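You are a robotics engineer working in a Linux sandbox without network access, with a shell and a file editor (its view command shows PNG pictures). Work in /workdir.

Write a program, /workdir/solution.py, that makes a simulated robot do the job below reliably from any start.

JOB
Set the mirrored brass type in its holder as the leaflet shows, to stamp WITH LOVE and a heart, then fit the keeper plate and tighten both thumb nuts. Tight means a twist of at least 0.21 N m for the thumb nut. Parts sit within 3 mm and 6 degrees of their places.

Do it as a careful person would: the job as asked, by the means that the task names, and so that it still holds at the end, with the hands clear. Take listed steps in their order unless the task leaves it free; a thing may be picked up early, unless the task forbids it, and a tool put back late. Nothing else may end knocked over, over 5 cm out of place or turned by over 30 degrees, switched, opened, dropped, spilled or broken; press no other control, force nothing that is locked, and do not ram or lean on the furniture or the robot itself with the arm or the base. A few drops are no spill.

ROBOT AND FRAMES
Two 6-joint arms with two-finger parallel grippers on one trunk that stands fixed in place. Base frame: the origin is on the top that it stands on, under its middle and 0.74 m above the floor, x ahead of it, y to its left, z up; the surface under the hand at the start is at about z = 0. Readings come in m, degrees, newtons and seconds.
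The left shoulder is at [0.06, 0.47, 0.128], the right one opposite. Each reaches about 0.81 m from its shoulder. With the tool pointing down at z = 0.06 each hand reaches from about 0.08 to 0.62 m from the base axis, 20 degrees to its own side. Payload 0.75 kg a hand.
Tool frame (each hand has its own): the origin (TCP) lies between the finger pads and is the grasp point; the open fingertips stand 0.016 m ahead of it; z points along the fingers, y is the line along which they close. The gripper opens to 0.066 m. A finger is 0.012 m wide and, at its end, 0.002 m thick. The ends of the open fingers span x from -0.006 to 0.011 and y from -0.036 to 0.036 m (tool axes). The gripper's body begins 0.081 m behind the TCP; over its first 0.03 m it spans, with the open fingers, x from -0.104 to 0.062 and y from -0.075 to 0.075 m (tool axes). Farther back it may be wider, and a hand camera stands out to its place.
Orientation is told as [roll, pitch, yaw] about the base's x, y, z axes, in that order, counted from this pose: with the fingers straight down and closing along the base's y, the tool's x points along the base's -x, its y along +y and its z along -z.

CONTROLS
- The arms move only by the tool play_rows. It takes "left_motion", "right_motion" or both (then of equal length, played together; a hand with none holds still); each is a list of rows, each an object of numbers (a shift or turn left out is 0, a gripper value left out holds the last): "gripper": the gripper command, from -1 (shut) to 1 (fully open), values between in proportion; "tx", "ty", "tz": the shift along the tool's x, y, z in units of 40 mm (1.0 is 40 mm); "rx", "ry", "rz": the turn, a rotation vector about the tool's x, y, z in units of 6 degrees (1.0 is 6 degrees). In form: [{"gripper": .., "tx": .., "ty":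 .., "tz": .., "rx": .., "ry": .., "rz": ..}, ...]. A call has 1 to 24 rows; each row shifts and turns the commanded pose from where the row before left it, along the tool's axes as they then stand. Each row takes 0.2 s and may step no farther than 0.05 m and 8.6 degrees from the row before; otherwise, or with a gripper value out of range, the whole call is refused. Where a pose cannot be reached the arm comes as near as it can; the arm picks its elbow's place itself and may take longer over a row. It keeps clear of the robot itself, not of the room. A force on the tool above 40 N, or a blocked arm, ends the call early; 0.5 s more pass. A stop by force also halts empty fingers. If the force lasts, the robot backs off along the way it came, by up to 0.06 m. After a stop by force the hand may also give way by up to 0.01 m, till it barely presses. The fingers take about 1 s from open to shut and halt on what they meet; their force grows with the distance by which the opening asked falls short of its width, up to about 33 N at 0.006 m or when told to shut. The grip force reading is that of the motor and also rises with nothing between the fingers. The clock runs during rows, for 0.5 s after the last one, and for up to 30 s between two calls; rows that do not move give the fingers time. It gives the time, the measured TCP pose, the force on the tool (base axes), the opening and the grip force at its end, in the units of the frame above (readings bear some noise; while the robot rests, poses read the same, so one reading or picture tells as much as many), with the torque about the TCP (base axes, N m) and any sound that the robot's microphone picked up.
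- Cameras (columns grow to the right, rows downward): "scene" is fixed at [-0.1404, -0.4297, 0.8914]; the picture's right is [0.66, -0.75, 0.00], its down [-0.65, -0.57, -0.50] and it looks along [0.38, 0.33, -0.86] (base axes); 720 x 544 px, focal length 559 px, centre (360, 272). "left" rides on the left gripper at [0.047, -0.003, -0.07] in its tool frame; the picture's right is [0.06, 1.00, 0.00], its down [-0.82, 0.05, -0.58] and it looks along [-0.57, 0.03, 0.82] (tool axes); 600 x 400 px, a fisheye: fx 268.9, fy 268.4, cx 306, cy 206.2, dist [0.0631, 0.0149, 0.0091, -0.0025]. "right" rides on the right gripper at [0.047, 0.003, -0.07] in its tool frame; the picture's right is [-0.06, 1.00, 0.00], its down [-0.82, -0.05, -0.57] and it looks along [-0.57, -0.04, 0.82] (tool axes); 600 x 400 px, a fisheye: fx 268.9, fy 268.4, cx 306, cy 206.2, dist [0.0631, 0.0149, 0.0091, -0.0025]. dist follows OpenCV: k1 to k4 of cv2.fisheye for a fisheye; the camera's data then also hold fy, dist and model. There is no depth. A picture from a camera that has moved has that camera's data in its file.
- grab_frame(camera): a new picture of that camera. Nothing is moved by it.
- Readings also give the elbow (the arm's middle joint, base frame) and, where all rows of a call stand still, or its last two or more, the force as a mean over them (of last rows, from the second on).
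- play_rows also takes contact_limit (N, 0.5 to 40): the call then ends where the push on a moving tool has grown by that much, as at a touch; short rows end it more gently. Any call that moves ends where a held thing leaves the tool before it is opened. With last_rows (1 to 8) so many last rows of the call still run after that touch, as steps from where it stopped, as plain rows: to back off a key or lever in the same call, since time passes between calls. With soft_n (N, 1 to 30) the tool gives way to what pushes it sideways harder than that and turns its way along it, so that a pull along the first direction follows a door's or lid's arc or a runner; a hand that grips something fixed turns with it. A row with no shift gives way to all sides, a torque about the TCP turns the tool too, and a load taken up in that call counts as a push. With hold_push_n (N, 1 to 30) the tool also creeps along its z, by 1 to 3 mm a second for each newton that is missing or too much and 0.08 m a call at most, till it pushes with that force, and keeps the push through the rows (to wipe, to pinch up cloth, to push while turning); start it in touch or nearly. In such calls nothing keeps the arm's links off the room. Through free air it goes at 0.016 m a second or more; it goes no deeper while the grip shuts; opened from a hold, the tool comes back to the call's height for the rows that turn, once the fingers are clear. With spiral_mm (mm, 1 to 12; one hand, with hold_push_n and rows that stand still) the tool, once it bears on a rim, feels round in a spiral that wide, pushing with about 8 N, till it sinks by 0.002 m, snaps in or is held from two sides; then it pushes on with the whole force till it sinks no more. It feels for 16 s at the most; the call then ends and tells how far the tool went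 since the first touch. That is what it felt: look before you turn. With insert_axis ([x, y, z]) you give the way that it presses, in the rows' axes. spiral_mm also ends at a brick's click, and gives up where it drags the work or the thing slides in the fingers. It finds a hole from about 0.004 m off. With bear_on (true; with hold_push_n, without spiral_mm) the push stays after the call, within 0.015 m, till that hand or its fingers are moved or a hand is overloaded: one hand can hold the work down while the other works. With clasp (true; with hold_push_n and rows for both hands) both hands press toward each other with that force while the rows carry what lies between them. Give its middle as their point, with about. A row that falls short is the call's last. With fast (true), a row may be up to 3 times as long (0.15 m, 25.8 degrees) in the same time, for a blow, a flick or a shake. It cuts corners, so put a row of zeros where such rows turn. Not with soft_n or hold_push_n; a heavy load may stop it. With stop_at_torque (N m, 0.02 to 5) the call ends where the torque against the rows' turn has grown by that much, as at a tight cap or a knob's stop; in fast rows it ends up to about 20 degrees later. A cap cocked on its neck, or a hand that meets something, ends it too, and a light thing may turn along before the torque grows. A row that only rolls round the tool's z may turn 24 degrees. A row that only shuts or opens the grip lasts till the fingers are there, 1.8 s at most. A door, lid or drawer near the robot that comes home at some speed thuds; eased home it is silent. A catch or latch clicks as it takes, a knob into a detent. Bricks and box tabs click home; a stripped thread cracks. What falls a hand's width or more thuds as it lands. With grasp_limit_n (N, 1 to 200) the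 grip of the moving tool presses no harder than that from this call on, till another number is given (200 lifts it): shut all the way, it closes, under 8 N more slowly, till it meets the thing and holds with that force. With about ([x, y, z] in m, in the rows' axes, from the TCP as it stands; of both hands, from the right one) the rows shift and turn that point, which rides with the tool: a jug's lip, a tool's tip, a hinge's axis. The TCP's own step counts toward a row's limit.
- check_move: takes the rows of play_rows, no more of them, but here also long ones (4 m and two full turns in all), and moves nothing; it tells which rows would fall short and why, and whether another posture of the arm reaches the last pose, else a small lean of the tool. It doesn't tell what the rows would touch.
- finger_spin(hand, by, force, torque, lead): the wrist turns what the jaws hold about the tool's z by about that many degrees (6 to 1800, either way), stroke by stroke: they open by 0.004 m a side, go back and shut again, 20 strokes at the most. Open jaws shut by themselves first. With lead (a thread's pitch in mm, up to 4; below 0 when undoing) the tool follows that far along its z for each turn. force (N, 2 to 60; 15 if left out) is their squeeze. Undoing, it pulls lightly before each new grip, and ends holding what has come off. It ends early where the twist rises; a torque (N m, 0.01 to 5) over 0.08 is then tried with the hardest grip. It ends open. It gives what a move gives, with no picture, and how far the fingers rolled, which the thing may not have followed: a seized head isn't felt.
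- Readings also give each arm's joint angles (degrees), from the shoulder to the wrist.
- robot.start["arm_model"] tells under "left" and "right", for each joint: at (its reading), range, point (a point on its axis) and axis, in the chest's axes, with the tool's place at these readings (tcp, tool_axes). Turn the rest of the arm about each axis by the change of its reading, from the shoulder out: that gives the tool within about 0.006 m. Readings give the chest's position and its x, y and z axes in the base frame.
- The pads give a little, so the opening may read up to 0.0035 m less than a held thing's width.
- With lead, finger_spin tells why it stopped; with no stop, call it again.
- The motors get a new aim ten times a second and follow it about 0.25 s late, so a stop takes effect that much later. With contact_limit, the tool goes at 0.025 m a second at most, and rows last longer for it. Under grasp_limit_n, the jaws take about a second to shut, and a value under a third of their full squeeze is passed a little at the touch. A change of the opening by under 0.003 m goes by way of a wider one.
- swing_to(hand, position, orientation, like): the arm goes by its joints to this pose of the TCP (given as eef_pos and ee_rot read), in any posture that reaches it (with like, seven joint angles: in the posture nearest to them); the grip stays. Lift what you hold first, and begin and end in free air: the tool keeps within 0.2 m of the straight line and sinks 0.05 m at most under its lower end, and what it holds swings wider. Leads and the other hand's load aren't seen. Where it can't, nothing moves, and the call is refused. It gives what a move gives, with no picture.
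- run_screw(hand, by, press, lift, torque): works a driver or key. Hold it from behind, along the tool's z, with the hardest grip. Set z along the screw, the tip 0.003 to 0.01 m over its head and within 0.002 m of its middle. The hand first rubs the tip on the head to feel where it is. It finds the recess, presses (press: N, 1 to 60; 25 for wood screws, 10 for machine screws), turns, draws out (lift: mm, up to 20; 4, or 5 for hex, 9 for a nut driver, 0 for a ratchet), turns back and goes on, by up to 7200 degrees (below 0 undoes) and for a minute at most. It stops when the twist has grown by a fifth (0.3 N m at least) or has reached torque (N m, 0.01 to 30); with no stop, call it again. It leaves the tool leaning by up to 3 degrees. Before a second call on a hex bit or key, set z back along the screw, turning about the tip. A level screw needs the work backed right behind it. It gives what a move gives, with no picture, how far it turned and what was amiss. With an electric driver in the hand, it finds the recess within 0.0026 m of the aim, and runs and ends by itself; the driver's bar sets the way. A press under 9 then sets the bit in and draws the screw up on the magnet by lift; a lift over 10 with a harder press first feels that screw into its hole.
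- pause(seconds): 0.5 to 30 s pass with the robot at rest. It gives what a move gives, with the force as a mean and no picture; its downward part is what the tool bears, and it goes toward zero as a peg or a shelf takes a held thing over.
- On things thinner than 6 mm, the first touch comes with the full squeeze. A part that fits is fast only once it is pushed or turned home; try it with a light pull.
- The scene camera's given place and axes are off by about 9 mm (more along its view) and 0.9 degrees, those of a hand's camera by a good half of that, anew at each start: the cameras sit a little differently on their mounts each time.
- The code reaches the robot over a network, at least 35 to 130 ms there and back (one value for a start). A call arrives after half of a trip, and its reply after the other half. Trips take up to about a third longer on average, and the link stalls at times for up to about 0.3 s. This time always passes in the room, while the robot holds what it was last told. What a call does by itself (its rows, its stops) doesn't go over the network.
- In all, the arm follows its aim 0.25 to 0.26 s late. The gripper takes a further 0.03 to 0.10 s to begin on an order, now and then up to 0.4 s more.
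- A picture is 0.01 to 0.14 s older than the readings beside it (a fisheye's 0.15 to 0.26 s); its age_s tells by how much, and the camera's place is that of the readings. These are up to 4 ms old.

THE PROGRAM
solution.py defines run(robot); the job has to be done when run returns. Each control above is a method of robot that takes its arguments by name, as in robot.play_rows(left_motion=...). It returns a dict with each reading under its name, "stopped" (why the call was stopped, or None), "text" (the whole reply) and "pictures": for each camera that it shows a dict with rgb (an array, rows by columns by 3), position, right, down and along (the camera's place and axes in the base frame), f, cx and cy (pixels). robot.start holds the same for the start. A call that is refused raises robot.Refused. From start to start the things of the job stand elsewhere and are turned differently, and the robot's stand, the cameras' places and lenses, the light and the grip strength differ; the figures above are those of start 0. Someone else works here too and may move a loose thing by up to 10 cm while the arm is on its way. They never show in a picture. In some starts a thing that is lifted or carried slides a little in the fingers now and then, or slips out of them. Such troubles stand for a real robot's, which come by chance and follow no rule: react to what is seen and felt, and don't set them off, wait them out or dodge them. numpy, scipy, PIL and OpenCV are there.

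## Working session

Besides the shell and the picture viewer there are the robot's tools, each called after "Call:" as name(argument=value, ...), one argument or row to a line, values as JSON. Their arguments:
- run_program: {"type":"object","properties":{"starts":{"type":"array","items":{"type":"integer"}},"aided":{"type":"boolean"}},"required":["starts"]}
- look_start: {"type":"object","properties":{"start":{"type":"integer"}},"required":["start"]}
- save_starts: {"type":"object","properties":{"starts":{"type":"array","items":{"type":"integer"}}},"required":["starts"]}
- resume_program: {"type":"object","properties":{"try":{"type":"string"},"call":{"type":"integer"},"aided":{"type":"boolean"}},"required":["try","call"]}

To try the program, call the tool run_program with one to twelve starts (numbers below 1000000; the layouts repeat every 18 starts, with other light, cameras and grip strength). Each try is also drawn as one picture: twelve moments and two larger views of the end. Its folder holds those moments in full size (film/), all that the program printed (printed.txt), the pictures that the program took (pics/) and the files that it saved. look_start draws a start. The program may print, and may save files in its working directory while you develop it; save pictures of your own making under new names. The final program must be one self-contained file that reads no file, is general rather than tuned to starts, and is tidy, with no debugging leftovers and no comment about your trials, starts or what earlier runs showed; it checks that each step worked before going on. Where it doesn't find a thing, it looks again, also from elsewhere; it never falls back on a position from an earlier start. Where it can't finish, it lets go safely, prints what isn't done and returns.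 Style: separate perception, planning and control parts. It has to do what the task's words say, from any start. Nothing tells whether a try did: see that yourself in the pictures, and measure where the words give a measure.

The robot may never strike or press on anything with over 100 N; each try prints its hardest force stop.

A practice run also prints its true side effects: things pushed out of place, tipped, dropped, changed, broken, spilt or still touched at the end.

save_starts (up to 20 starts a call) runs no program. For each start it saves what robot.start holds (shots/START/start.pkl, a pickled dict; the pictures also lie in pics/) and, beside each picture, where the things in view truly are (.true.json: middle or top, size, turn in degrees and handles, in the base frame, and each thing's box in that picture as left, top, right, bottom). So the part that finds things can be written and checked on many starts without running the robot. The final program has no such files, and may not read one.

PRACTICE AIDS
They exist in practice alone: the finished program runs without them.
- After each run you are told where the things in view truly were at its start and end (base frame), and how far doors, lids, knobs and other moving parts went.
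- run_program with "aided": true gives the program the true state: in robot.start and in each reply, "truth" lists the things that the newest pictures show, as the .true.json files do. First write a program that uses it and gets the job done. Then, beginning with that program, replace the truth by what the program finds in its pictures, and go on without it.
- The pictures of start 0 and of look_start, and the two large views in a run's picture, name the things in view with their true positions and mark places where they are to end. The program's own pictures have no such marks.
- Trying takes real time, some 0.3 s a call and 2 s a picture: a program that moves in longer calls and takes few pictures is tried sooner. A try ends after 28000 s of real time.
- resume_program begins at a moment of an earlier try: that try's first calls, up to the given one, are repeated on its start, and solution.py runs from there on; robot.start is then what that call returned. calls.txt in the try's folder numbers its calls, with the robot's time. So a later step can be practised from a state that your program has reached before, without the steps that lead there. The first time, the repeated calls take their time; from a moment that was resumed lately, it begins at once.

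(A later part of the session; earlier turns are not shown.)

```bash
cd /workdir; ls src dev; wc -l src/*.py; cat dev/build.sh; cat dev/m_a.py; cat dev/hooks.py
```

```text
dev:
ba0.py
ba1.py
base0.py
base1.py
build.sh
c1.py
ed.py
env.py
fing.pkl
fing0.py
fing1.py
fit0.py
h1.py
h2.py
h3.py
h4.py
hooks.py
k1.py
k2.py
kin1.py
lay.py
lg.sh
m_a.py
m_b.py
m_c.py
m_collect.py
m_d.py
m_e.py
m_f.py
m_g.py
m_servo.py
m_servo2.py
mont.py
mv.py
mv2.py
mv3.py
n1.py
n10.py
n11.py
n12.py
n2.py
n3.py
n4.py
n5.py
n6.py
n7.py
n8.py
n9.py
n9b.py
nutlib.py
p1.py
p2.py
poses.pkl
resume.txt
s1.py
s2.py
s3.py
s4.py
sc1.py
sc2.py
sm.sh
t1.py
t2.py
t3.py
t4.py
t5.py
t6.py
t7.py
t8.py
t9.py
v1.py
v10.py
v2.py
v2b.py
v2c.py
v2d.py
v3.py
v4.py
v5.py
v6.py
v7.py
v8.py
v9.py
vis0.py
w1.py
w2.py
w3.py
w4.py

src:
a_geometry.py
b_models.py
c_vision.py
d_calibrate.py
e_things.py
f_world.py
g_plan.py
m_control.py
n_skills.py
p_job.py
   181 src/a_geometry.py
   235 src/b_models.py
   251 src/c_vision.py
   149 src/d_calibrate.py
   395 src/e_things.py
   317 src/f_world.py
   349 src/g_plan.py
   155 src/m_control.py
   492 src/n_skills.py
   182 src/p_job.py
  2706 total
#!/bin/sh
# usage: build.sh [dev main]   (without: the final program)
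cd /workdir; if [ -n "$1" ]; then cat src/[a-y]_*.py dev/hooks.py dev/$1 > solution.py; else cat src/[a-y]_*.py > solution.py; fi; python3 -m py_compile solution.py && rm -rf __pycache__ && wc -l solution.py
_step=Job.step
def _st(self):
    _check(self); _dump(); _step(self)
Job.step=_st
def run(robot):
    try:
        rig,world=_begin(robot); job=Job(rig,world); log('world',[(t.name,np.round(t.middle*1e3).astype(int).tolist(),round(tilt_of(t.pose[:3,2])/DEG)) for t in world.loose])
        job.work(); job.leave(); log('END',job.undone()); print('END',job.undone()); _check(job)
    except Exception: log(traceback.format_exc()); print('EXC')
    _dump()


# ---- dev hooks
import os,sys,pickle,time,json,glob,copy,traceback
np.set_printoptions(linewidth=220,precision=2,suppress=True)
_LOG=open('log.txt','a'); _PICS=[]; _DATA={}; _N=[0]; _RIG=[]
def log(*a):
    print(f"[{_N[0]} t={_RIG[0].readings['t']:.0f} cpu={time.process_time():.0f}]" if _RIG else '',*a,file=_LOG,flush=True)
_call=Rig.call
def _c(self,control,**a):
    if not _RIG: _RIG.append(self)
    r=_call(self,control,**a); _N[0]+=1
    if r['stopped'] or control not in('play_rows','grab_frame') or 'sound' in r['text'].lower() or 'hear' in r['text'].lower(): log(control,{k:v for k,v in a.items() if 'motion' not in k},'STOP' if r['stopped'] else '',r['stopped'],'|',' / '.join(l for l in r['text'].split('\n') if not l.startswith(('left_','right_','chest','t:')))[:700])
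    return r
Rig.call=_c
_look=Hand.look
def _l(self):
    p=_look(self); p.n=_N[0]; p.hand=self.name; _PICS.append((p.n,self.name,p.joints,p.opening,_DATA.get('tag'))); return p
Hand.look=_l
def _short(n): return n.replace('letter ','').replace(' type block','').replace('steel type ','').replace('black ','').replace('thumb ','').replace(' plate','')
def _truth():
    s=int(os.getcwd().split('start')[-1].split('_')[0]); d={}
    for f in glob.glob(f'/workdir/shots/{s%18}/pics/*.true.json'):
        for t in json.load(open(f))['things']:
            k=_short(t['name']); d[k+str(t['centre'][1]) if k=='nut' or k[:4]=='type' else k]=t
    return d
def _dump(**k):
    _DATA.update(k); rig=_RIG[0]
    pickle.dump(dict(_DATA,pics=_PICS,start=_DATA.get('start0') or {k:v for k,v in rig.robot.start.items() if k not in('truth',)},eyes={h.name:(h.eye.values,h.eye.mount) for h in rig.hands}),open('dump.pkl','wb'))
def _state(job):
    w=job.world; th=list(dict.fromkeys([w.holder,w.keeper]+w.loose+w.row+w.fitted+[h.held.thing for h in job.hands if h.held])); ix=lambda L:[th.index(t) for t in L]
    return dict(n=_N[0],things=[(next(k for k in('HOLDER','KEEPER','LETTER','BLANK','NUT') if globals()[k] is t.shape),t.pose,t.name,t.sure) for t in th],loose=ix(w.loose),row=ix(w.row),fitted=ix(w.fitted),board=w.board,leaflet=w.leaflet,anchor=w.anchor,tight=ix(w.tight),travel={th.index(k):v for k,v in w.travel.items() if k in th},
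        hands=[(h.eye.values,h.eye.mount,h.eye.balance,h.lead,h.held and(th.index(h.held.thing),h.held.tool,h.held.width,h.held.square)) for h in job.hands])
_CK={}
def _check(job):
    _CK[_N[0]]=_state(job); pickle.dump(_CK,open('ck.pkl','wb'))
def _restore(st,hands):
    for h,(v,m,wd,ld,_) in zip(hands,st['hands']): h.eye.set(v); h.eye.mount,h.lead=m,ld; h.eye.balance=wd if np.ndim(wd) else h.eye.balance
    w=World(dict(board=st['board'],holder=np.eye(4),keeper=np.eye(4)),st['leaflet'],[apply(h.eye.base,h.eye.linkage.shoulder) for h in hands]); th=[]
    for k,p,n,su in st['things']: th.append(Thing(globals()[k],p,n)); th[-1].sure=su
    w.holder,w.keeper=th[:2]; w.anchor=st.get('anchor',w.holder.pose); w.travel={th[k]:v for k,v in st.get('travel',{}).items()}; w.tight=[th[i] for i in st.get('tight',[])]; w.loose,w.row,w.fitted=([th[i] for i in st[k]] for k in('loose','row','fitted'))
    for h,x in zip(hands,st['hands']): h.held=x[4] and Grip(th[x[4][0]],*x[4][1:],0)
    return w
def _begin(robot):
    "rig and world, from a checkpoint when resumed (dev/resume.txt: run folder and call)"
    if robot.start['t']>1:
        run,n=open('/workdir/dev/resume.txt').read().split(); D=pickle.load(open(f'/workdir/runs/{run}/dump.pkl','rb')); now=robot.start
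        class R: start=D['start']
        rig=Rig(R); rig.robot=robot; rig.readings=dict(D['start'],**now); _RIG.append(rig); _N[0]=int(n); _DATA['start0']=D['start']; rig.call('pause',seconds=.5)
        return rig,_restore(pickle.load(open(f'/workdir/runs/{run}/ck.pkl','rb'))[int(n)],rig.hands)
    rig=Rig(robot); _DATA['tag']='survey'; w=explore(rig); _DATA['tag']='job'; return rig,w
_MOV=[]; _DATA['mov']=_MOV; _send=Hand.send; _follow=Hand.follow
def _s(self,rows,**o):
    if not hasattr(self,'cmd'): self.cmd=self.read_pose()
    q0=self.joints; cs=[self.linkage.solve(self.cmd)]
    for r in rows:
        self.cmd=self.cmd@step_pose(np.array([r.get(k,0) for k in("tx","ty","tz","rx","ry","rz")])*([.04]*3+[6*DEG]*3)); cs.append(self.linkage.solve(self.cmd))
    try: return _send(self,rows,**o)
    finally: _MOV.append(dict(n=_N[0],hand=self.name,q0=q0,q1=self.joints,cs=np.array(cs),lead=self.lead.copy(),held=bool(self.held),fast=o.get('fast'),**self.__dict__.pop('info',{})))
def _f(self,goals,**o):
    self.info=dict(goal=goals[-1],touch=o.get('touch',False),rest=o.get('rest',0)); _follow(self,goals,**o)
Hand.send=_s; Hand.follow=_f
_print=print
def print(*a,**k):
    if k or not str(a[0]).startswith('Setback'): _print(*a,**k)
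```

```bash
cd /workdir; cat src/p_job.py
```

```text
# ======================================================================================
# The job
# ======================================================================================

def explore(rig):
    """Calibrates the arms and finds everything on the table, if need be from other heights too."""
    eyes = [hand.eye for hand in rig.hands]
    for lift in 0, 30 * MM, 15 * MM:
        for eye in eyes:
            eye.set(np.zeros(18))
        pictures = survey(rig, lift)
        poses = calibrate(eyes, pictures)
        leaflet = find_leaflet(pictures, poses["board"]) if poses else None
        if leaflet is not None:
            world = World(poses, leaflet, [apply(eye.base, eye.linkage.shoulder) for eye in eyes])
            world.take_stock(pictures)
            return world
    raise Setback("the board, the holder, the keeper and the leaflet were not all found")


def turned(seat, angles):
    return [seat @ pose(rot_z(angle * DEG)) for angle in angles]


class Job(Fitter):
    """Decides step by step what is to be done next, and makes up for setbacks."""

    def __init__(self, rig, world):
        super().__init__(rig, world)
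        self.missing = []  # things that have to be looked for
        self.surveys = 0

    def undone(self):
        world = self.world
        return ([f"set {name}" for name in ROW[len(world.row):]] + ["fit the keeper"] * (not world.fitted)
                + ["tighten a nut"] * (2 - len(world.tight)))

    def work(self):
        setbacks = 0
        for _ in range(160):
            if not self.undone() or setbacks > 35 or self.surveys > 5:
                return
            try:
                self.step()
            except Setback as setback:
                print(f"Setback: {setback}")
                log('SETBACK', setback)
                setbacks += 1
                self.missing += [setback.thing] if isinstance(setback, Missing) else []

    def step(self):
        world = self.world
        loose_nuts = [nut for nut in world.fitted[1:] if nut not in world.tight]
        if any(hand.held for hand in self.hands):
            self.put_away()
        elif self.missing:
            self.search(self.missing.pop())
        elif len(world.row) < len(ROW):
            name = ROW[len(world.row)]
            seats = turned(slot_pose(len(world.row)), (0, 180) if name in SYMMETRIC else (0,))
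            self.fetch(name, self.choose_block(name), seats, self.set_block)
        elif self.row_checks:
            self.row_checks -= 1
            self.even_row()
            self.row_checks = 0
        elif not world.fitted:
            self.find_keeper()
            self.fetch("keeper", world.keeper, turned(shift(0, 0, RAIL_TOP), (0, 180)), self.fit_keeper)
        elif loose_nuts:
            self.tighten(loose_nuts[0])
        elif len(world.nuts + world.fitted[1:]) < 2:
            self.look_over()
        else:
            self.fetch_nut(max(world.nuts[::-1], key=lambda nut: world.ground(nut.middle) > 12 * MM))

    def fetch_nut(self, nut):
        """Takes a nut toward the free stud, or the nearer one."""
        world = self.world
        if not nut.standing and not nut.sure:
            return self.inspect_nut(nut)
        side = -world.seat(world.fitted[1])[1, 3] if world.fitted[1:] else world.seat(nut)[1, 3]
        stud = shift(0, math.copysign(STUD_OFFSET, side), STUD_TOP)
        self.fetch("nut", nut, turned(stud, range(0, 360, 30)), self.start_nut)

    def choose_block(self, name):
        """The block that is the one wanted, or else the one that most likely is."""
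        def doubt(block):
            if block.name == name:
                return 0 if block.sure else 1
            if block.name is None:
                return 2 if block.standing else 3
            return 5 if block.sure else 4

        block = min(self.world.blocks[::-1], key=doubt, default=None)
        return block if block and doubt(block) < 5 else None

    def fetch(self, name, thing, seats, fit):
        """Takes a thing one stage nearer to one of its seats."""
        world = self.world
        if thing is None:
            return self.look_over()
        goals = [world.holder.pose @ seat for seat in seats]
        move = Planner(world, self.hands, thing, goals).plan()
        if not move:
            raise Missing(thing, "cannot be taken")
        old = thing.pose
        move = self.approach(move)
        log('approach', name, thing.name, thing.sure, bool(move), step_between(old, thing.pose)/([MM]*3+[DEG]*3))
        if thing in world.blocks and thing.standing and not thing.sure:
            self.read_closely(thing)
        elif move and (thing.name == name or not thing.standing):
            self.pick(move)
            where, final = Planner(world, self.hands, thing, goals).place(move.hand, move.hand.held)
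            if where is None:
                move.hand.failed.append(self.origin @ move.grip.tool)
                raise Setback(f"there is no place for the {name}")
            if final:
                fit(move.hand, inverse(world.holder.pose) @ where)
            else:
                self.put_down(move.hand, where)

    def read_closely(self, block):
        pictures = block.views[-1:] + self.look_at(block.middle + 15 * MM * UP, 2, 0.13)
        lead = self.world.name_block(block, pictures)
        log('read closely', block.name, lead)
        if block.name is None:
            raise Missing(block, "cannot be read")
        block.sure = True

    def put_away(self):
        for hand in self.hands:
            if hand.held and hand.held.thing in self.world.row:
                self.let_go(hand, hand.carried)
            elif hand.held:
                hand.rise()
                self.check_hold(hand)
                planner = Planner(self.world, self.hands, hand.held.thing, [self.origin])
                self.put_down(hand, planner.refuge(hand, hand.held, self.origin))

    def search(self, thing):
        """Looks for a thing round the place where it was last known to be."""
        self.world.forget(thing)
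        if thing in (self.world.holder, self.world.keeper):
            self.look_over()
        else:
            self.world.take_stock(self.look_at(thing.middle, 4, 0.22), around(thing.middle, 0.14))
            for found in self.world.loose:
                found.confirmed = length(found.middle - thing.middle) < 6 * MM
            if thing.shape is NUT and all(length(nut.middle - thing.middle) > 20 * MM for nut in self.world.nuts):
                self.world.mirages.append(thing)
        log('stock', [(t.name, np.round(t.middle * 1e3).astype(int).tolist(), round(tilt_of(t.pose[:3, 2]) / DEG)) for t in self.world.loose if length(t.middle - thing.middle) < 0.16])

    def look_over(self):
        self.surveys += 1
        for hand in self.hands:
            self.park(hand)
        pictures = survey(self.rig, self.surveys % 3 * 12 * MM)
        self.world.find_bars(pictures)
        self.world.take_stock(pictures)
        log('survey', [(t.name, np.round(t.middle * 1e3).astype(int).tolist(), round(tilt_of(t.pose[:3, 2]) / DEG)) for t in self.world.loose])

    def leave(self):
        """Lets go of what is held and takes both hands clear."""
        for action in [self.put_away] * 2 + [functools.partial(self.park, hand) for hand in self.hands]:
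            try:
                action()
            except Setback as setback:
                print(f"Setback: {setback}")


def run(robot):
    rig = Rig(robot)
    try:
        job = Job(rig, explore(rig))
    except Setback as setback:
        print(f"Nothing was done: {setback}")
        return
    job.work()
    job.leave()
    print("Not done: " + ", ".join(job.undone()) if job.undone() else "The job is done.")
```

```bash
cd /workdir; cat src/n_skills.py
```

```text
# ======================================================================================
# Control: handling things
# ======================================================================================

# Places (for the left hand), yaw, pitch and roll from which each hand looks over the table.
SURVEY = [((0.30, 0.32, 0.20), 0, 10, 0), ((0.35, 0.26, 0.16), 0, 0, 0), ((0.33, 0.08, 0.16), 0, 0, 0),
          ((0.21, 0.07, 0.15), 0, 10, 0), ((0.17, 0.24, 0.20), 0, 15, 0), ((0.26, 0.27, 0.16), 90, 0, 0),
          ((0.23, 0.04, 0.11), 90, 0, 0), ((0.26, 0.16, 0.14), -45, 0, 25), ((0.24, 0.10, 0.11), -90, 0, 0),
          ((0.24, 0.17, 0.15), -170, 0, 0), ((0.20, 0.27, 0.17), -90, 0, 0)]
PARKED = (0.24, 0.40, 0.20), 0, 0, 0
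GIVE = 1 * MM  # by about this much the opening reads less than the width of what is held


class Missing(Setback):
    """A thing is not where it was thought to be."""

    def __init__(self, thing, message):
        super().__init__(f"the {thing.name or 'block'} {message}")
        self.thing = thing


def station(hand, place, yaw, pitch, roll):
    """A tool pose that is given for the left hand, mirrored for the right one."""
    return tool_pose(np.array(place) * [1, hand.side, 1], hand.side * yaw * DEG, pitch * DEG,
                     hand.side * roll * DEG)


def survey(rig, lift):
    """Pictures of the whole table; the hands start high or parked, and end parked."""
    def go(hand, view):
        goal = hand.eye.joints(raised(station(hand, *view), lift))
        hand.follow(sweep(hand.eye, [hand.joints, goal], hand.skin), opening=FULL_OPENING, rest=1)

    pictures = []
    go(rig.hands[1], PARKED)
    for hand in rig.hands:
        for view in SURVEY:
            go(hand, view)
            pictures.append(hand.look())
        go(hand, PARKED)
    return pictures


def around(point, reach):
    return [(value - reach, value + reach) for value in point[:2]]


class Handler:
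    """Takes things, carries them and puts them down, and keeps the world up to date."""

    def __init__(self, rig, world):
        self.rig, self.hands, self.world = rig, rig.hands, world
        self.origin = None  # the pose from which the last thing was taken

    def park(self, hand):
        target = station(hand, *PARKED)
        if length(hand.tool[:3, 3] - target[:3, 3]) > 30 * MM:
            self.go(hand, target)

    def go(self, hand, target):
        thing = hand.held and hand.held.thing
        hand.rise()
        route = plan_route(Room(self.world, [thing]), hand, target, hand.skin,
                           0.6 if thing is self.world.keeper else 1.0)
        hand.follow(route, opening=None if thing else FULL_OPENING, rest=1)

    def hover(self, hand, tool):
        """Brings a hand over a tool pose and takes a picture there."""
        for other in self.hands:
            if other is not hand:
                self.park(other)
        target = lifted(tool, hand.skin)
        self.go(hand, target)
        if length(hand.tool[:3, 3] - target[:3, 3]) > 6 * MM:
            hand.move(target, rest=1)
        if length(hand.tool[:3, 3] - target[:3, 3]) > 6 * MM:
            hand.failed.append(tool)
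            raise Setback(f"the {hand.name} arm fell short")
        return hand.look()

    def look_at(self, point, count, distance=0.2):
        views = plan_views(Room(self.world), self.hands, point, count, distance)
        return [self.hover(hand, tool) for hand, tool in sorted(views, key=lambda view: view[0].side)]

    def approach(self, move):
        """Measures a thing from over it; gives the Move that fits what was seen, or None."""
        thing = move.grip.thing
        tool = thing.pose @ move.grip.tool
        picture = self.hover(move.hand, tool)
        confirmed, thing.confirmed = thing.confirmed, False
        if not self.world.examine(thing, picture) and not confirmed:
            move.hand.failed.append(tool)
            raise Missing(thing, "is not where it was")
        self.world.examine_around(thing, picture)
        return Planner(self.world, self.hands, thing, []).renew(move, tool)

    def grasp(self, move):
        """Comes down on a thing from over it and shuts the fingers on it."""
        hand, grip, thing = move.hand, move.grip, move.grip.thing
        tool = thing.pose @ grip.tool
        hand.failed.append(tool)
        hand.move(lifted(tool, hand.skin), opening=move.opening, rest=1)
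        if move.opening < grip.width + 12 * MM:
            top = apply(thing.pose, thing.shape.corners())[..., 2].max()
            over = raised(tool, top + 8 * MM - apply(tool, FINGER)[:, 2].min())
            hand.move(over)
            if abs(step_between(over, hand.tool)[1]) > 0.7 * MM:
                hand.move(over)
        hand.move(tool, touch=True)
        log('pick', thing.name, hand.name, f'ease {move.ease:.2f} open {move.opening*1e3:.0f} lean {tilt_of(-tool[:3,2])/DEG:.0f} err', step_between(tool, hand.tool)/([MM]*3+[DEG]*3))
        if hand.tool[2, 3] > tool[2, 3] + 2 * MM:
            hand.move(tool, touch=True)
        if hand.tool[2, 3] > tool[2, 3] + 5.5 * MM:
            raise Setback(f"the {hand.name} hand does not get down to the {thing.name or 'block'}")
        reached = inverse(thing.pose) @ hand.tool
        hand.grip(0)
        log('  width', f'{(hand.opening-grip.width)*1e3:.1f}', hand.read('gripper_force'))
        if abs(hand.opening + GIVE - grip.width) > (1.4 if thing.shape in (LETTER, BLANK) else 3) * MM:
            hand.grip(move.opening)
            raise Missing(thing, "is not between the fingers")
        x, _, z = step_between(grip.tool, reached)[:3]
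        hand.held = Grip(thing, grip.tool @ shift(x, 0, z), grip.width, grip.square, 0)
        hand.failed.pop()

    def pick(self, move):
        self.grasp(move)
        self.origin = move.grip.thing.pose
        self.world.forget(move.grip.thing)
        move.hand.rise()
        self.check_hold(move.hand)

    def check_hold(self, hand):
        thing = hand.held.thing
        thing.pose = hand.carried
        if hand.opening < hand.held.width - GIVE - 5 * MM:
            hand.held = None
            raise Missing(thing, "has slipped out")

    def measure_held(self, hand, picture):
        """Measures how the held thing sits in the fingers; false if it is not seen there."""
        self.check_hold(hand)
        thing = hand.held.thing
        seen = examine_held(thing, picture)
        log('  held', seen, step_between(hand.held.tool, inverse(thing.pose) @ hand.tool)/([MM]*3+[DEG]*3))
        hand.held.tool = inverse(thing.pose) @ hand.tool
        return seen

    def bring(self, hand, where):
        """Carries the held thing over a pose and measures it there."""
        picture = self.hover(hand, where @ hand.held.tool)
        self.measure_held(hand, picture)
        return picture

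    def let_go(self, hand, where):
        """Opens the fingers on a thing that has come to rest at a pose, and goes up."""
        grip = hand.held
        hand.grip(grip.width + RELEASE)
        hand.held, grip.thing.pose, grip.thing.views = None, where, []
        hand.rise()

    def put_down(self, hand, where):
        thing = hand.held.thing
        self.bring(hand, where)
        hand.carry(raised(where, 20 * MM), raised(where, 4 * MM))
        hand.carry(raised(where, -1 * MM), step=3 * MM, touch=True)
        if hand.carried[2, 3] > where[2, 3] + 1.5 * MM:
            hand.carry(raised(where, -2 * MM), step=3 * MM, touch=True)
        log('put', thing.name, where[:3, 3]/MM, step_between(where, hand.carried)/([MM]*3+[DEG]*3))
        if hand.carried[2, 3] > where[2, 3] + 7 * MM:
            hand.failed.append(where @ hand.held.tool)
            raise Setback(f"something is in the way of the {thing.name or 'block'}")
        if thing is not self.world.keeper:
            self.world.loose.append(thing)
        self.let_go(hand, where)


def slanted(seat, side, edge, height, angle):
    """The keeper tipped about one long edge of its window, which is so many millimetres aside and up."""
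    return (shift(side * edge * MM, 0, RAIL_TOP + height * MM) @ pose(rot_y(side * angle * DEG))
            @ shift(-side * WINDOW_HALF, 0, -RAIL_TOP) @ seat)


class Fitter(Handler):
    """Fits things to the holder. Seats are poses in its frame; offsets from them are in millimetres."""

    # The keeper dips one edge of its window beside the row, lines the blocks up with it and levels out.
    COMB = (12.5, 32, 28), (12.5, 20, 28), (7, 19.5, 28), (7, 19.3, 14), (7.3, 19, 0)
    SPARE = np.array([0, 0.6])  # a block is set a little to the left, as the next one may push it back
    NUT_SPOTS = [(radius * math.cos(turn * 144 * DEG), radius * math.sin(turn * 144 * DEG))
                 for radius, turns in ((0, 3), (1.2, 5), (0, 1), (2.3, 5)) for turn in range(turns)]
    NUT_OPENING = 38 * MM
    FLAT = 45 * DEG  # from one of the nut's eight flats to the next
    TIGHT = 0.29  # N m; this leaves the 0.21 N m wanted after the wrist's friction and the noise of the reading

    def __init__(self, rig, world):
        super().__init__(rig, world)
        self.row_checks = 2  # how often a check of the row is still to be tried
        self.nut_misses = 0  # how often a nut has missed the stud since one went on

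    def offset(self, hand, seat):
        return ((inverse(self.world.holder.pose) @ hand.carried)[:3, 3] - seat[:3, 3]) / MM

    def steer(self, hand, seat, *offsets, **options):
        """Carries the held thing through offsets from its seat; gives the offset that it reaches."""
        hand.carry(*(self.world.holder.pose @ shift(*np.array(offset) * MM) @ seat for offset in offsets), **options)
        log('   steer', np.array(offsets[-1]), self.offset(hand, seat), step_between(self.world.holder.pose @ seat, hand.carried)[3:] / DEG, hand.read('contact_force')[2])
        return self.offset(hand, seat)

    def line_up(self, hand, seat, offset, within):
        for _ in range(4):
            if (np.abs(self.steer(hand, seat, offset, step=6 * MM) - offset) < within).all():
                return

    def thread_on(self, hand, seat, spots, above, below):
        """Lowers the held thing at one spot after another till it goes down; gives that spot or None."""
        for spot in spots:
            if self.steer(hand, seat, (*spot, above), (*spot, below), step=3 * MM, touch=True)[2] < below + 3:
                return spot
        return None

    def find_holder(self):
        if not self.world.anchor_holder(self.look_at(self.world.holder.middle, 3, 0.17)):
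            raise Missing(self.world.holder, "is not where it was")

    def present_block(self, hand, seat):
        """Carries the held block over a seat, and measures both it and the holder."""
        for again in False, True:
            if again:
                self.find_holder()
            picture = self.bring(hand, self.world.holder.pose @ seat)
            if self.world.examine_holder(picture, [hand.held.thing], wary=not again):
                return picture
        raise Missing(self.world.holder, "is not where it was")

    def misread(self, hand, picture):
        """Reads the letter of the held block once more; true if it clearly is not as was thought."""
        block = hand.held.thing
        seen = copy.copy(block)
        lead = self.world.name_block(seen, [picture])
        facing = seen.pose[:3, 0] @ block.pose[:3, 0]
        log('  in hand', seen.name, round(lead, 2), round(facing, 2))
        if lead < 0.5 or seen.name == block.name and (facing > 0.7 or block.name in SYMMETRIC):
            return False
        change = inverse(block.pose) @ seen.pose
        block.name, block.pose, self.origin = seen.name, seen.pose, self.origin @ change
        hand.held.tool = inverse(change) @ hand.held.tool
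        return True

    def shift_home(self, hand, seat, lift):
        """Shifts a block that is held in the slot to its seat, lifted by so much, and lets it go."""
        aim = self.SPARE
        for within in 0.5, 0.6, 0.8, 1.0, 1.3:
            reached = self.steer(hand, seat, (*aim, lift), (*aim, -1), step=2 * MM, touch=True)[:2]
            if (np.abs(reached - self.SPARE) < (2 * within, within)).all():
                break
            aim = aim - 0.4 * (reached - self.SPARE)
        self.let_go(hand, self.world.holder.pose @ shift(*reached * MM, 0) @ seat)

    def set_block(self, hand, seat):
        world, block = self.world, hand.held.thing
        picture = self.present_block(hand, shift(0, 3 * MM, 0) @ seat)
        if self.misread(hand, picture):
            raise Setback("the block in the hand is another, or turned another way, than it seemed")
        world.examine_row(picture, world.row[-1:])
        taken = world.seat(world.row[-1])[1, 3] + BLOCK_HALF if world.row else -SLOT_HALF
        least, most = (np.array([taken + BLOCK_HALF, SLOT_HALF - BLOCK_HALF]) - seat[1, 3]) / MM
        aside = min(least + 3, most - 1.5)
        self.line_up(hand, seat, (0, least + 4, 40), (1.8, 1.8, 3))
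        self.steer(hand, seat, (0, least + 4, 22), (0, aside, 12), step=8 * MM)
        spots = [(x, aside + y) for x, y in ((0, 0), (0, 0), (1, 0), (-1, 0), (0, -1), (2, -1), (-2, -1), (0, -2))]
        if self.thread_on(hand, seat, spots, 11.5, 2.3) is None:
            raise Setback(f"the {block.name} does not go into the slot")
        world.row.append(block)
        self.shift_home(hand, seat, 3.5)
        picture = hand.look()
        world.examine_holder(picture)
        unseen = world.examine_row(picture, world.row)
        log('  row', [b.name for b in unseen], *[f"{b.name}:{(world.seat(b)[:2,3]-slot_pose(i)[:2,3])*1e3}{(heading(world.seat(b)[:3,0])/DEG+90)%180-90:.0f}" for i, b in enumerate(world.row)])
        if block in unseen and all(world.examine_row(view, [block]) for view in self.look_at(block.middle, 2, 0.14)):
            raise Missing(block, "does not stand in the slot")

    def measure_row(self):
        """How far along the slot each letter stands from its place, as the mean of two views."""
        world, views = self.world, []
        pictures = self.look_at(apply(world.holder.pose, (SLOT_FLOOR + GLYPH_TOP) * UP), 2, 0.14)
        world.anchor_holder(pictures)
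        for picture in pictures:
            if world.examine_holder(picture):
                unseen = world.examine_row(picture, world.row)
                views.append([world.seat(block)[1, 3] - slot_pose(index)[1, 3]
                              if block.shape is LETTER and block not in unseen else None
                              for index, block in enumerate(world.row)])
                log('  misses', *['-' if m is None else f'{m / MM:.1f}' for m in views[-1]])
        if not views:
            raise Missing(world.holder, "is not where it was")
        seen = ([miss for miss in misses if miss is not None] for misses in zip(*views))
        return {index: np.mean(misses) for index, misses in enumerate(seen) if misses}

    def even_row(self):
        """Checks the row; blocks that have been pushed along the slot are shifted back."""
        world = self.world
        for _ in range(3):
            misses = self.measure_row()
            worst = max(misses.values(), key=abs, default=0)
            if abs(worst) < 2.1 * MM:
                return
            # The block that stands first in the way back takes the others along.
            index = (max if worst > 0 else min)(i for i, miss in misses.items() if miss * np.sign(worst) > 1.3 * MM)
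            block = world.row[index]
            moves = Planner(world, self.hands, block, []).moves(block.pose, True)
            if not moves:
                break
            hand = moves[0].hand
            picture = self.hover(hand, block.pose @ moves[0].grip.tool)
            world.examine_holder(picture)
            world.examine_row(picture, [block])
            try:
                self.grasp(moves[0])
            except Missing:
                continue
            self.shift_home(hand, slot_pose(index) @ pose(rot_z(0 if world.seat(block)[0, 0] > 0 else 180 * DEG)), 0.5)
        print("The row could not be made even.")

    def find_keeper(self):
        if not self.world.examine_keeper(self.look_at(self.world.keeper.middle, 2, 0.17)):
            raise Missing(self.world.keeper, "is not where it was")

    def fit_keeper(self, hand, seat):
        world, self.row_checks = self.world, 2
        along = (world.seat(world.row[0])[1, 3] + world.seat(world.row[-1])[1, 3]) / 2 / MM
        room = Room(world, [world.keeper])
        side = max((1, -1), key=lambda side: room.ease(
            hand.eye, world.holder.pose @ slanted(seat, side, *self.COMB[1]) @ hand.held.tool))
        for attempt, nudge in enumerate((0, 0, 1.2, -1.2, 0, 2.2, -2.2)):
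            before = hand.held.tool
            pictures = [self.bring(hand, world.holder.pose @ shift(55 * MM, 0, 0) @ seat)]
            if abs(hand.held.tool[1, 2]) > math.sin(8 * DEG):
                break
            pictures.append(self.hover(hand, world.holder.pose @ raised(seat, 42 * MM) @ hand.held.tool))
            unseen = world.examine_row(pictures[0], world.examine_row(pictures[1], world.row))
            log('  row', [b.name for b in unseen], *[f"{b.name}:{(world.seat(b)[:2,3]-slot_pose(i)[:2,3])*1e3}" for i, b in enumerate(world.row)])
            if len(unseen) > 7:
                raise Missing(world.holder, "is not where it was")
            # An end of the keeper that was held up by the row has to go farther out.
            tipped = rotation_vector(seat @ before @ inverse(seat @ hand.held.tool))[0]
            log('  keeper', attempt, side, along, tipped / DEG)
            along += 1.3 * np.sign(tipped) if attempt and abs(tipped) > 1.2 * DEG else 0
            stages = [shift(0, (along + nudge) * MM, 0) @ slanted(seat, side, *stage) for stage in self.COMB]
            hand.carry(world.holder.pose @ raised(stages[0], 8 * MM))
            self.line_up(hand, stages[0], (0, 0, 0), (1.5, 1.2, 2))
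            hand.carry(*(world.holder.pose @ stage for stage in stages[1:]), step=3 * MM, touch=True)
            log('  combed', self.offset(hand, seat), hand.read('contact_force')[2])
            spots = [(x, y + (along + nudge) / 2) for x, y in ((0, 0), (1, 0), (-1, 0), (0, 1.2), (0, -1.2))]
            spot = self.thread_on(hand, seat, spots, 19, 11) if self.offset(hand, seat)[2] < 21.3 else None
            # The fingertips meet the rails before the keeper does.
            if spot and any(self.steer(hand, seat, (*spot, 1), step=3 * MM, touch=True)[2] < height for height in (4, 7)):
                world.fitted.append(world.keeper)
                self.let_go(hand, world.holder.pose @ seat)
                return
        raise Setback("the keeper does not go over the row and the studs")

    def present_nut(self, hand, seat):
        """Holds the nut beside a stud, so that the camera sees both, and measures them."""
        world = self.world
        for again in False, True:
            if again:
                self.find_holder()
            picture = self.hover(hand, world.holder.pose @ seat @ hand.held.tool @ shift(-18 * MM, 0, 0))
            if not self.measure_held(hand, picture) or tilt_of(-hand.held.tool[:3, 2]) > 20 * DEG:
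                raise Setback("the nut sits askew in the fingers")
            if world.examine_stud(picture.without([hand.held.thing]), seat):
                return
        raise Setback("the stud is not to be seen")

    def start_nut(self, hand, seat):
        """Puts the held nut on a stud. It is measured at each try, as a miss may tip it in the fingers."""
        world, nut = self.world, hand.held.thing
        for _ in range(10):
            spot = self.NUT_SPOTS[self.nut_misses % len(self.NUT_SPOTS)]
            self.present_nut(hand, seat)
            self.line_up(hand, seat, (*spot, 4), (0.7, 0.7, 2))
            down = self.steer(hand, seat, (*spot, -5.5), step=3 * MM, touch=True)[2] < -2.5
            if down and self.measure_held(hand, hand.look()):
                miss = step_between(world.holder.pose @ seat, nut.pose)
                log('  sits', (inverse(world.holder.pose) @ nut.pose)[:3, 3] / MM - seat[:3, 3] / MM, miss[3:] / DEG, step_between(world.holder.pose @ seat @ hand.held.tool, nut.pose @ hand.held.tool)[:2] / MM, self.nut_misses)
                if length(miss[:2]) < 3.5 * MM and miss[2] < -2.5 * MM and length(miss[3:5]) < 8 * DEG:
                    world.fitted.append(nut)
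                    world.travel[nut], self.nut_misses = THREAD_LENGTH, 0
                    return self.let_go(hand, world.holder.pose @ seat)
            self.nut_misses += 1
        raise Setback("the nut does not go onto the stud")

    def inspect_nut(self, nut):
        """Looks from several sides at how a nut lies."""
        pictures = self.look_at(nut.middle, 3, 0.13)
        found, merit = search_nut(pictures, nut.middle, self.world.ground)
        log('  inspect', round(merit, 2), found and found.middle / MM, found and round(tilt_of(found.pose[:3, 2]) / DEG))
        if merit < 0.6:
            raise Missing(nut, "is not where it was")
        nut.pose, nut.sure = found.pose, True
        self.world.add_nut(nut)

    def find_nut(self, hand, nut, wrist):
        """Measures a nut from over its stud; false if it is not seen to sit square."""
        for again in False, True:
            if again:
                self.find_holder()
            if self.world.examine_nut(self.hover(hand, over_nut(hand.eye, self.world.on_stud(nut), wrist)), nut):
                return True
        return False

    def pinch_nut(self, hand, nut, aside=0.0):
        """Shuts the fingers on a nut on its stud, with the wrist as it stands."""
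        tool = over_nut(hand.eye, nut.pose, hand.joints[5]) @ shift(-aside, 0, 0)
        for _ in range(2):
            if length(hand.tool[:3, 3] - tool[:3, 3]) > 1.5 * MM:
                hand.move(tool, opening=self.NUT_OPENING, touch=True)
        hand.grip(0)
        log('  pinch', step_between(tool, hand.tool)[:3] / MM, round(hand.opening / MM, 1))
        width = hand.opening
        if abs(width - 25.5 * MM) > 3.5 * MM:
            hand.grip(self.NUT_OPENING)
            raise Missing(nut, "is not on its stud") if width < 10 * MM else Setback("the fingers miss the nut")

    def stroke(self, hand, nut, wrist):
        """Turns a nut till the wrist has an angle, slowly where it may come home; true if it gets firm."""
        self.pinch_nut(hand, nut)
        start = hand.joints[5]
        if wrist < start:
            firm = hand.roll(wrist - start, 12 * DEG)
        elif self.world.travel[nut] > THREAD * ((wrist - start) / (360 * DEG) + 0.7):
            firm = hand.roll(wrist - start, 20 * DEG, torque=0.2)
        else:
            firm = hand.roll(wrist - start, 4 * DEG, torque=0.1)
        self.world.run_down(nut, hand.joints[5] - start)
        log('  stroke', firm, round((hand.joints[5] - start) / DEG), round(hand.twist, 2), round(hand.opening / MM, 1), round(self.world.travel[nut] / MM, 1))
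        hand.grip(self.NUT_OPENING)
        return firm

    def wind_back(self, hand, wrist):
        """Rolls the open hand back to about this angle, so that it again faces two of the nut's flats."""
        flats = math.floor((hand.joints[5] - wrist) / self.FLAT + 0.2)
        if flats > 0:
            hand.roll(-flats * self.FLAT)

    def back_off(self, hand, nut, first, last):
        """Turns a nut backward till it leaves the thread, so that it can settle square on it."""
        turns = (THREAD_LENGTH - self.world.travel[nut]) / THREAD
        for _ in range(1 + math.ceil(turns * 360 * DEG / (last - first))):
            hand.roll(last - hand.joints[5])
            self.stroke(hand, nut, first)

    def pull_tight(self, hand, nut):
        """Turns a nut bit by bit with the middle of the pads; true once it has twice withstood enough."""
        self.pinch_nut(hand, nut, PAD[0, 3])
        twists = []
        while len(twists) < 20 and sum(twist > self.TIGHT for twist in twists) < 2 and hand.opening > 23 * MM:
            hand.roll(2.5 * DEG, rest=2)
            twists.append(hand.twist)
        log('  pulled', np.array(twists), hand.opening / MM)
        hand.grip(self.NUT_OPENING)
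        return sum(twist > self.TIGHT for twist in twists) >= 2

    def tighten(self, nut):
        """Runs a nut down stroke by stroke and pulls it tight."""
        world = self.world
        hand, first, last = plan_strokes(Room(world, world.fitted), self.hands, world.on_stud(nut))
        log('  strokes', hand.name, round(first / DEG), round(last / DEG))
        if not self.find_nut(hand, nut, first) and world.travel[nut] > THREAD_LENGTH / 2:
            self.inspect_nut(nut)
            if nut not in world.fitted:
                raise Setback("the nut does not sit on its stud")
            self.find_nut(hand, nut, first)
            self.back_off(hand, nut, first, last)
            self.find_nut(hand, nut, first)
        turns = max(world.travel[nut], 0) / THREAD + 2
        for _ in range(math.ceil(turns * 360 * DEG / (last - first))):
            self.wind_back(hand, first)
            if self.stroke(hand, nut, last):
                self.wind_back(hand, first)
                self.find_nut(hand, nut, hand.joints[5])
                if self.pull_tight(hand, nut):
                    break
        else:
            self.inspect_nut(nut)
            raise Setback("the nut does not get tight")
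        if world.travel[nut] > THREAD_LENGTH / 2:
            self.back_off(hand, nut, first, last)
            raise Setback("the nut jams above the keeper")
        world.tight.append(nut)
```

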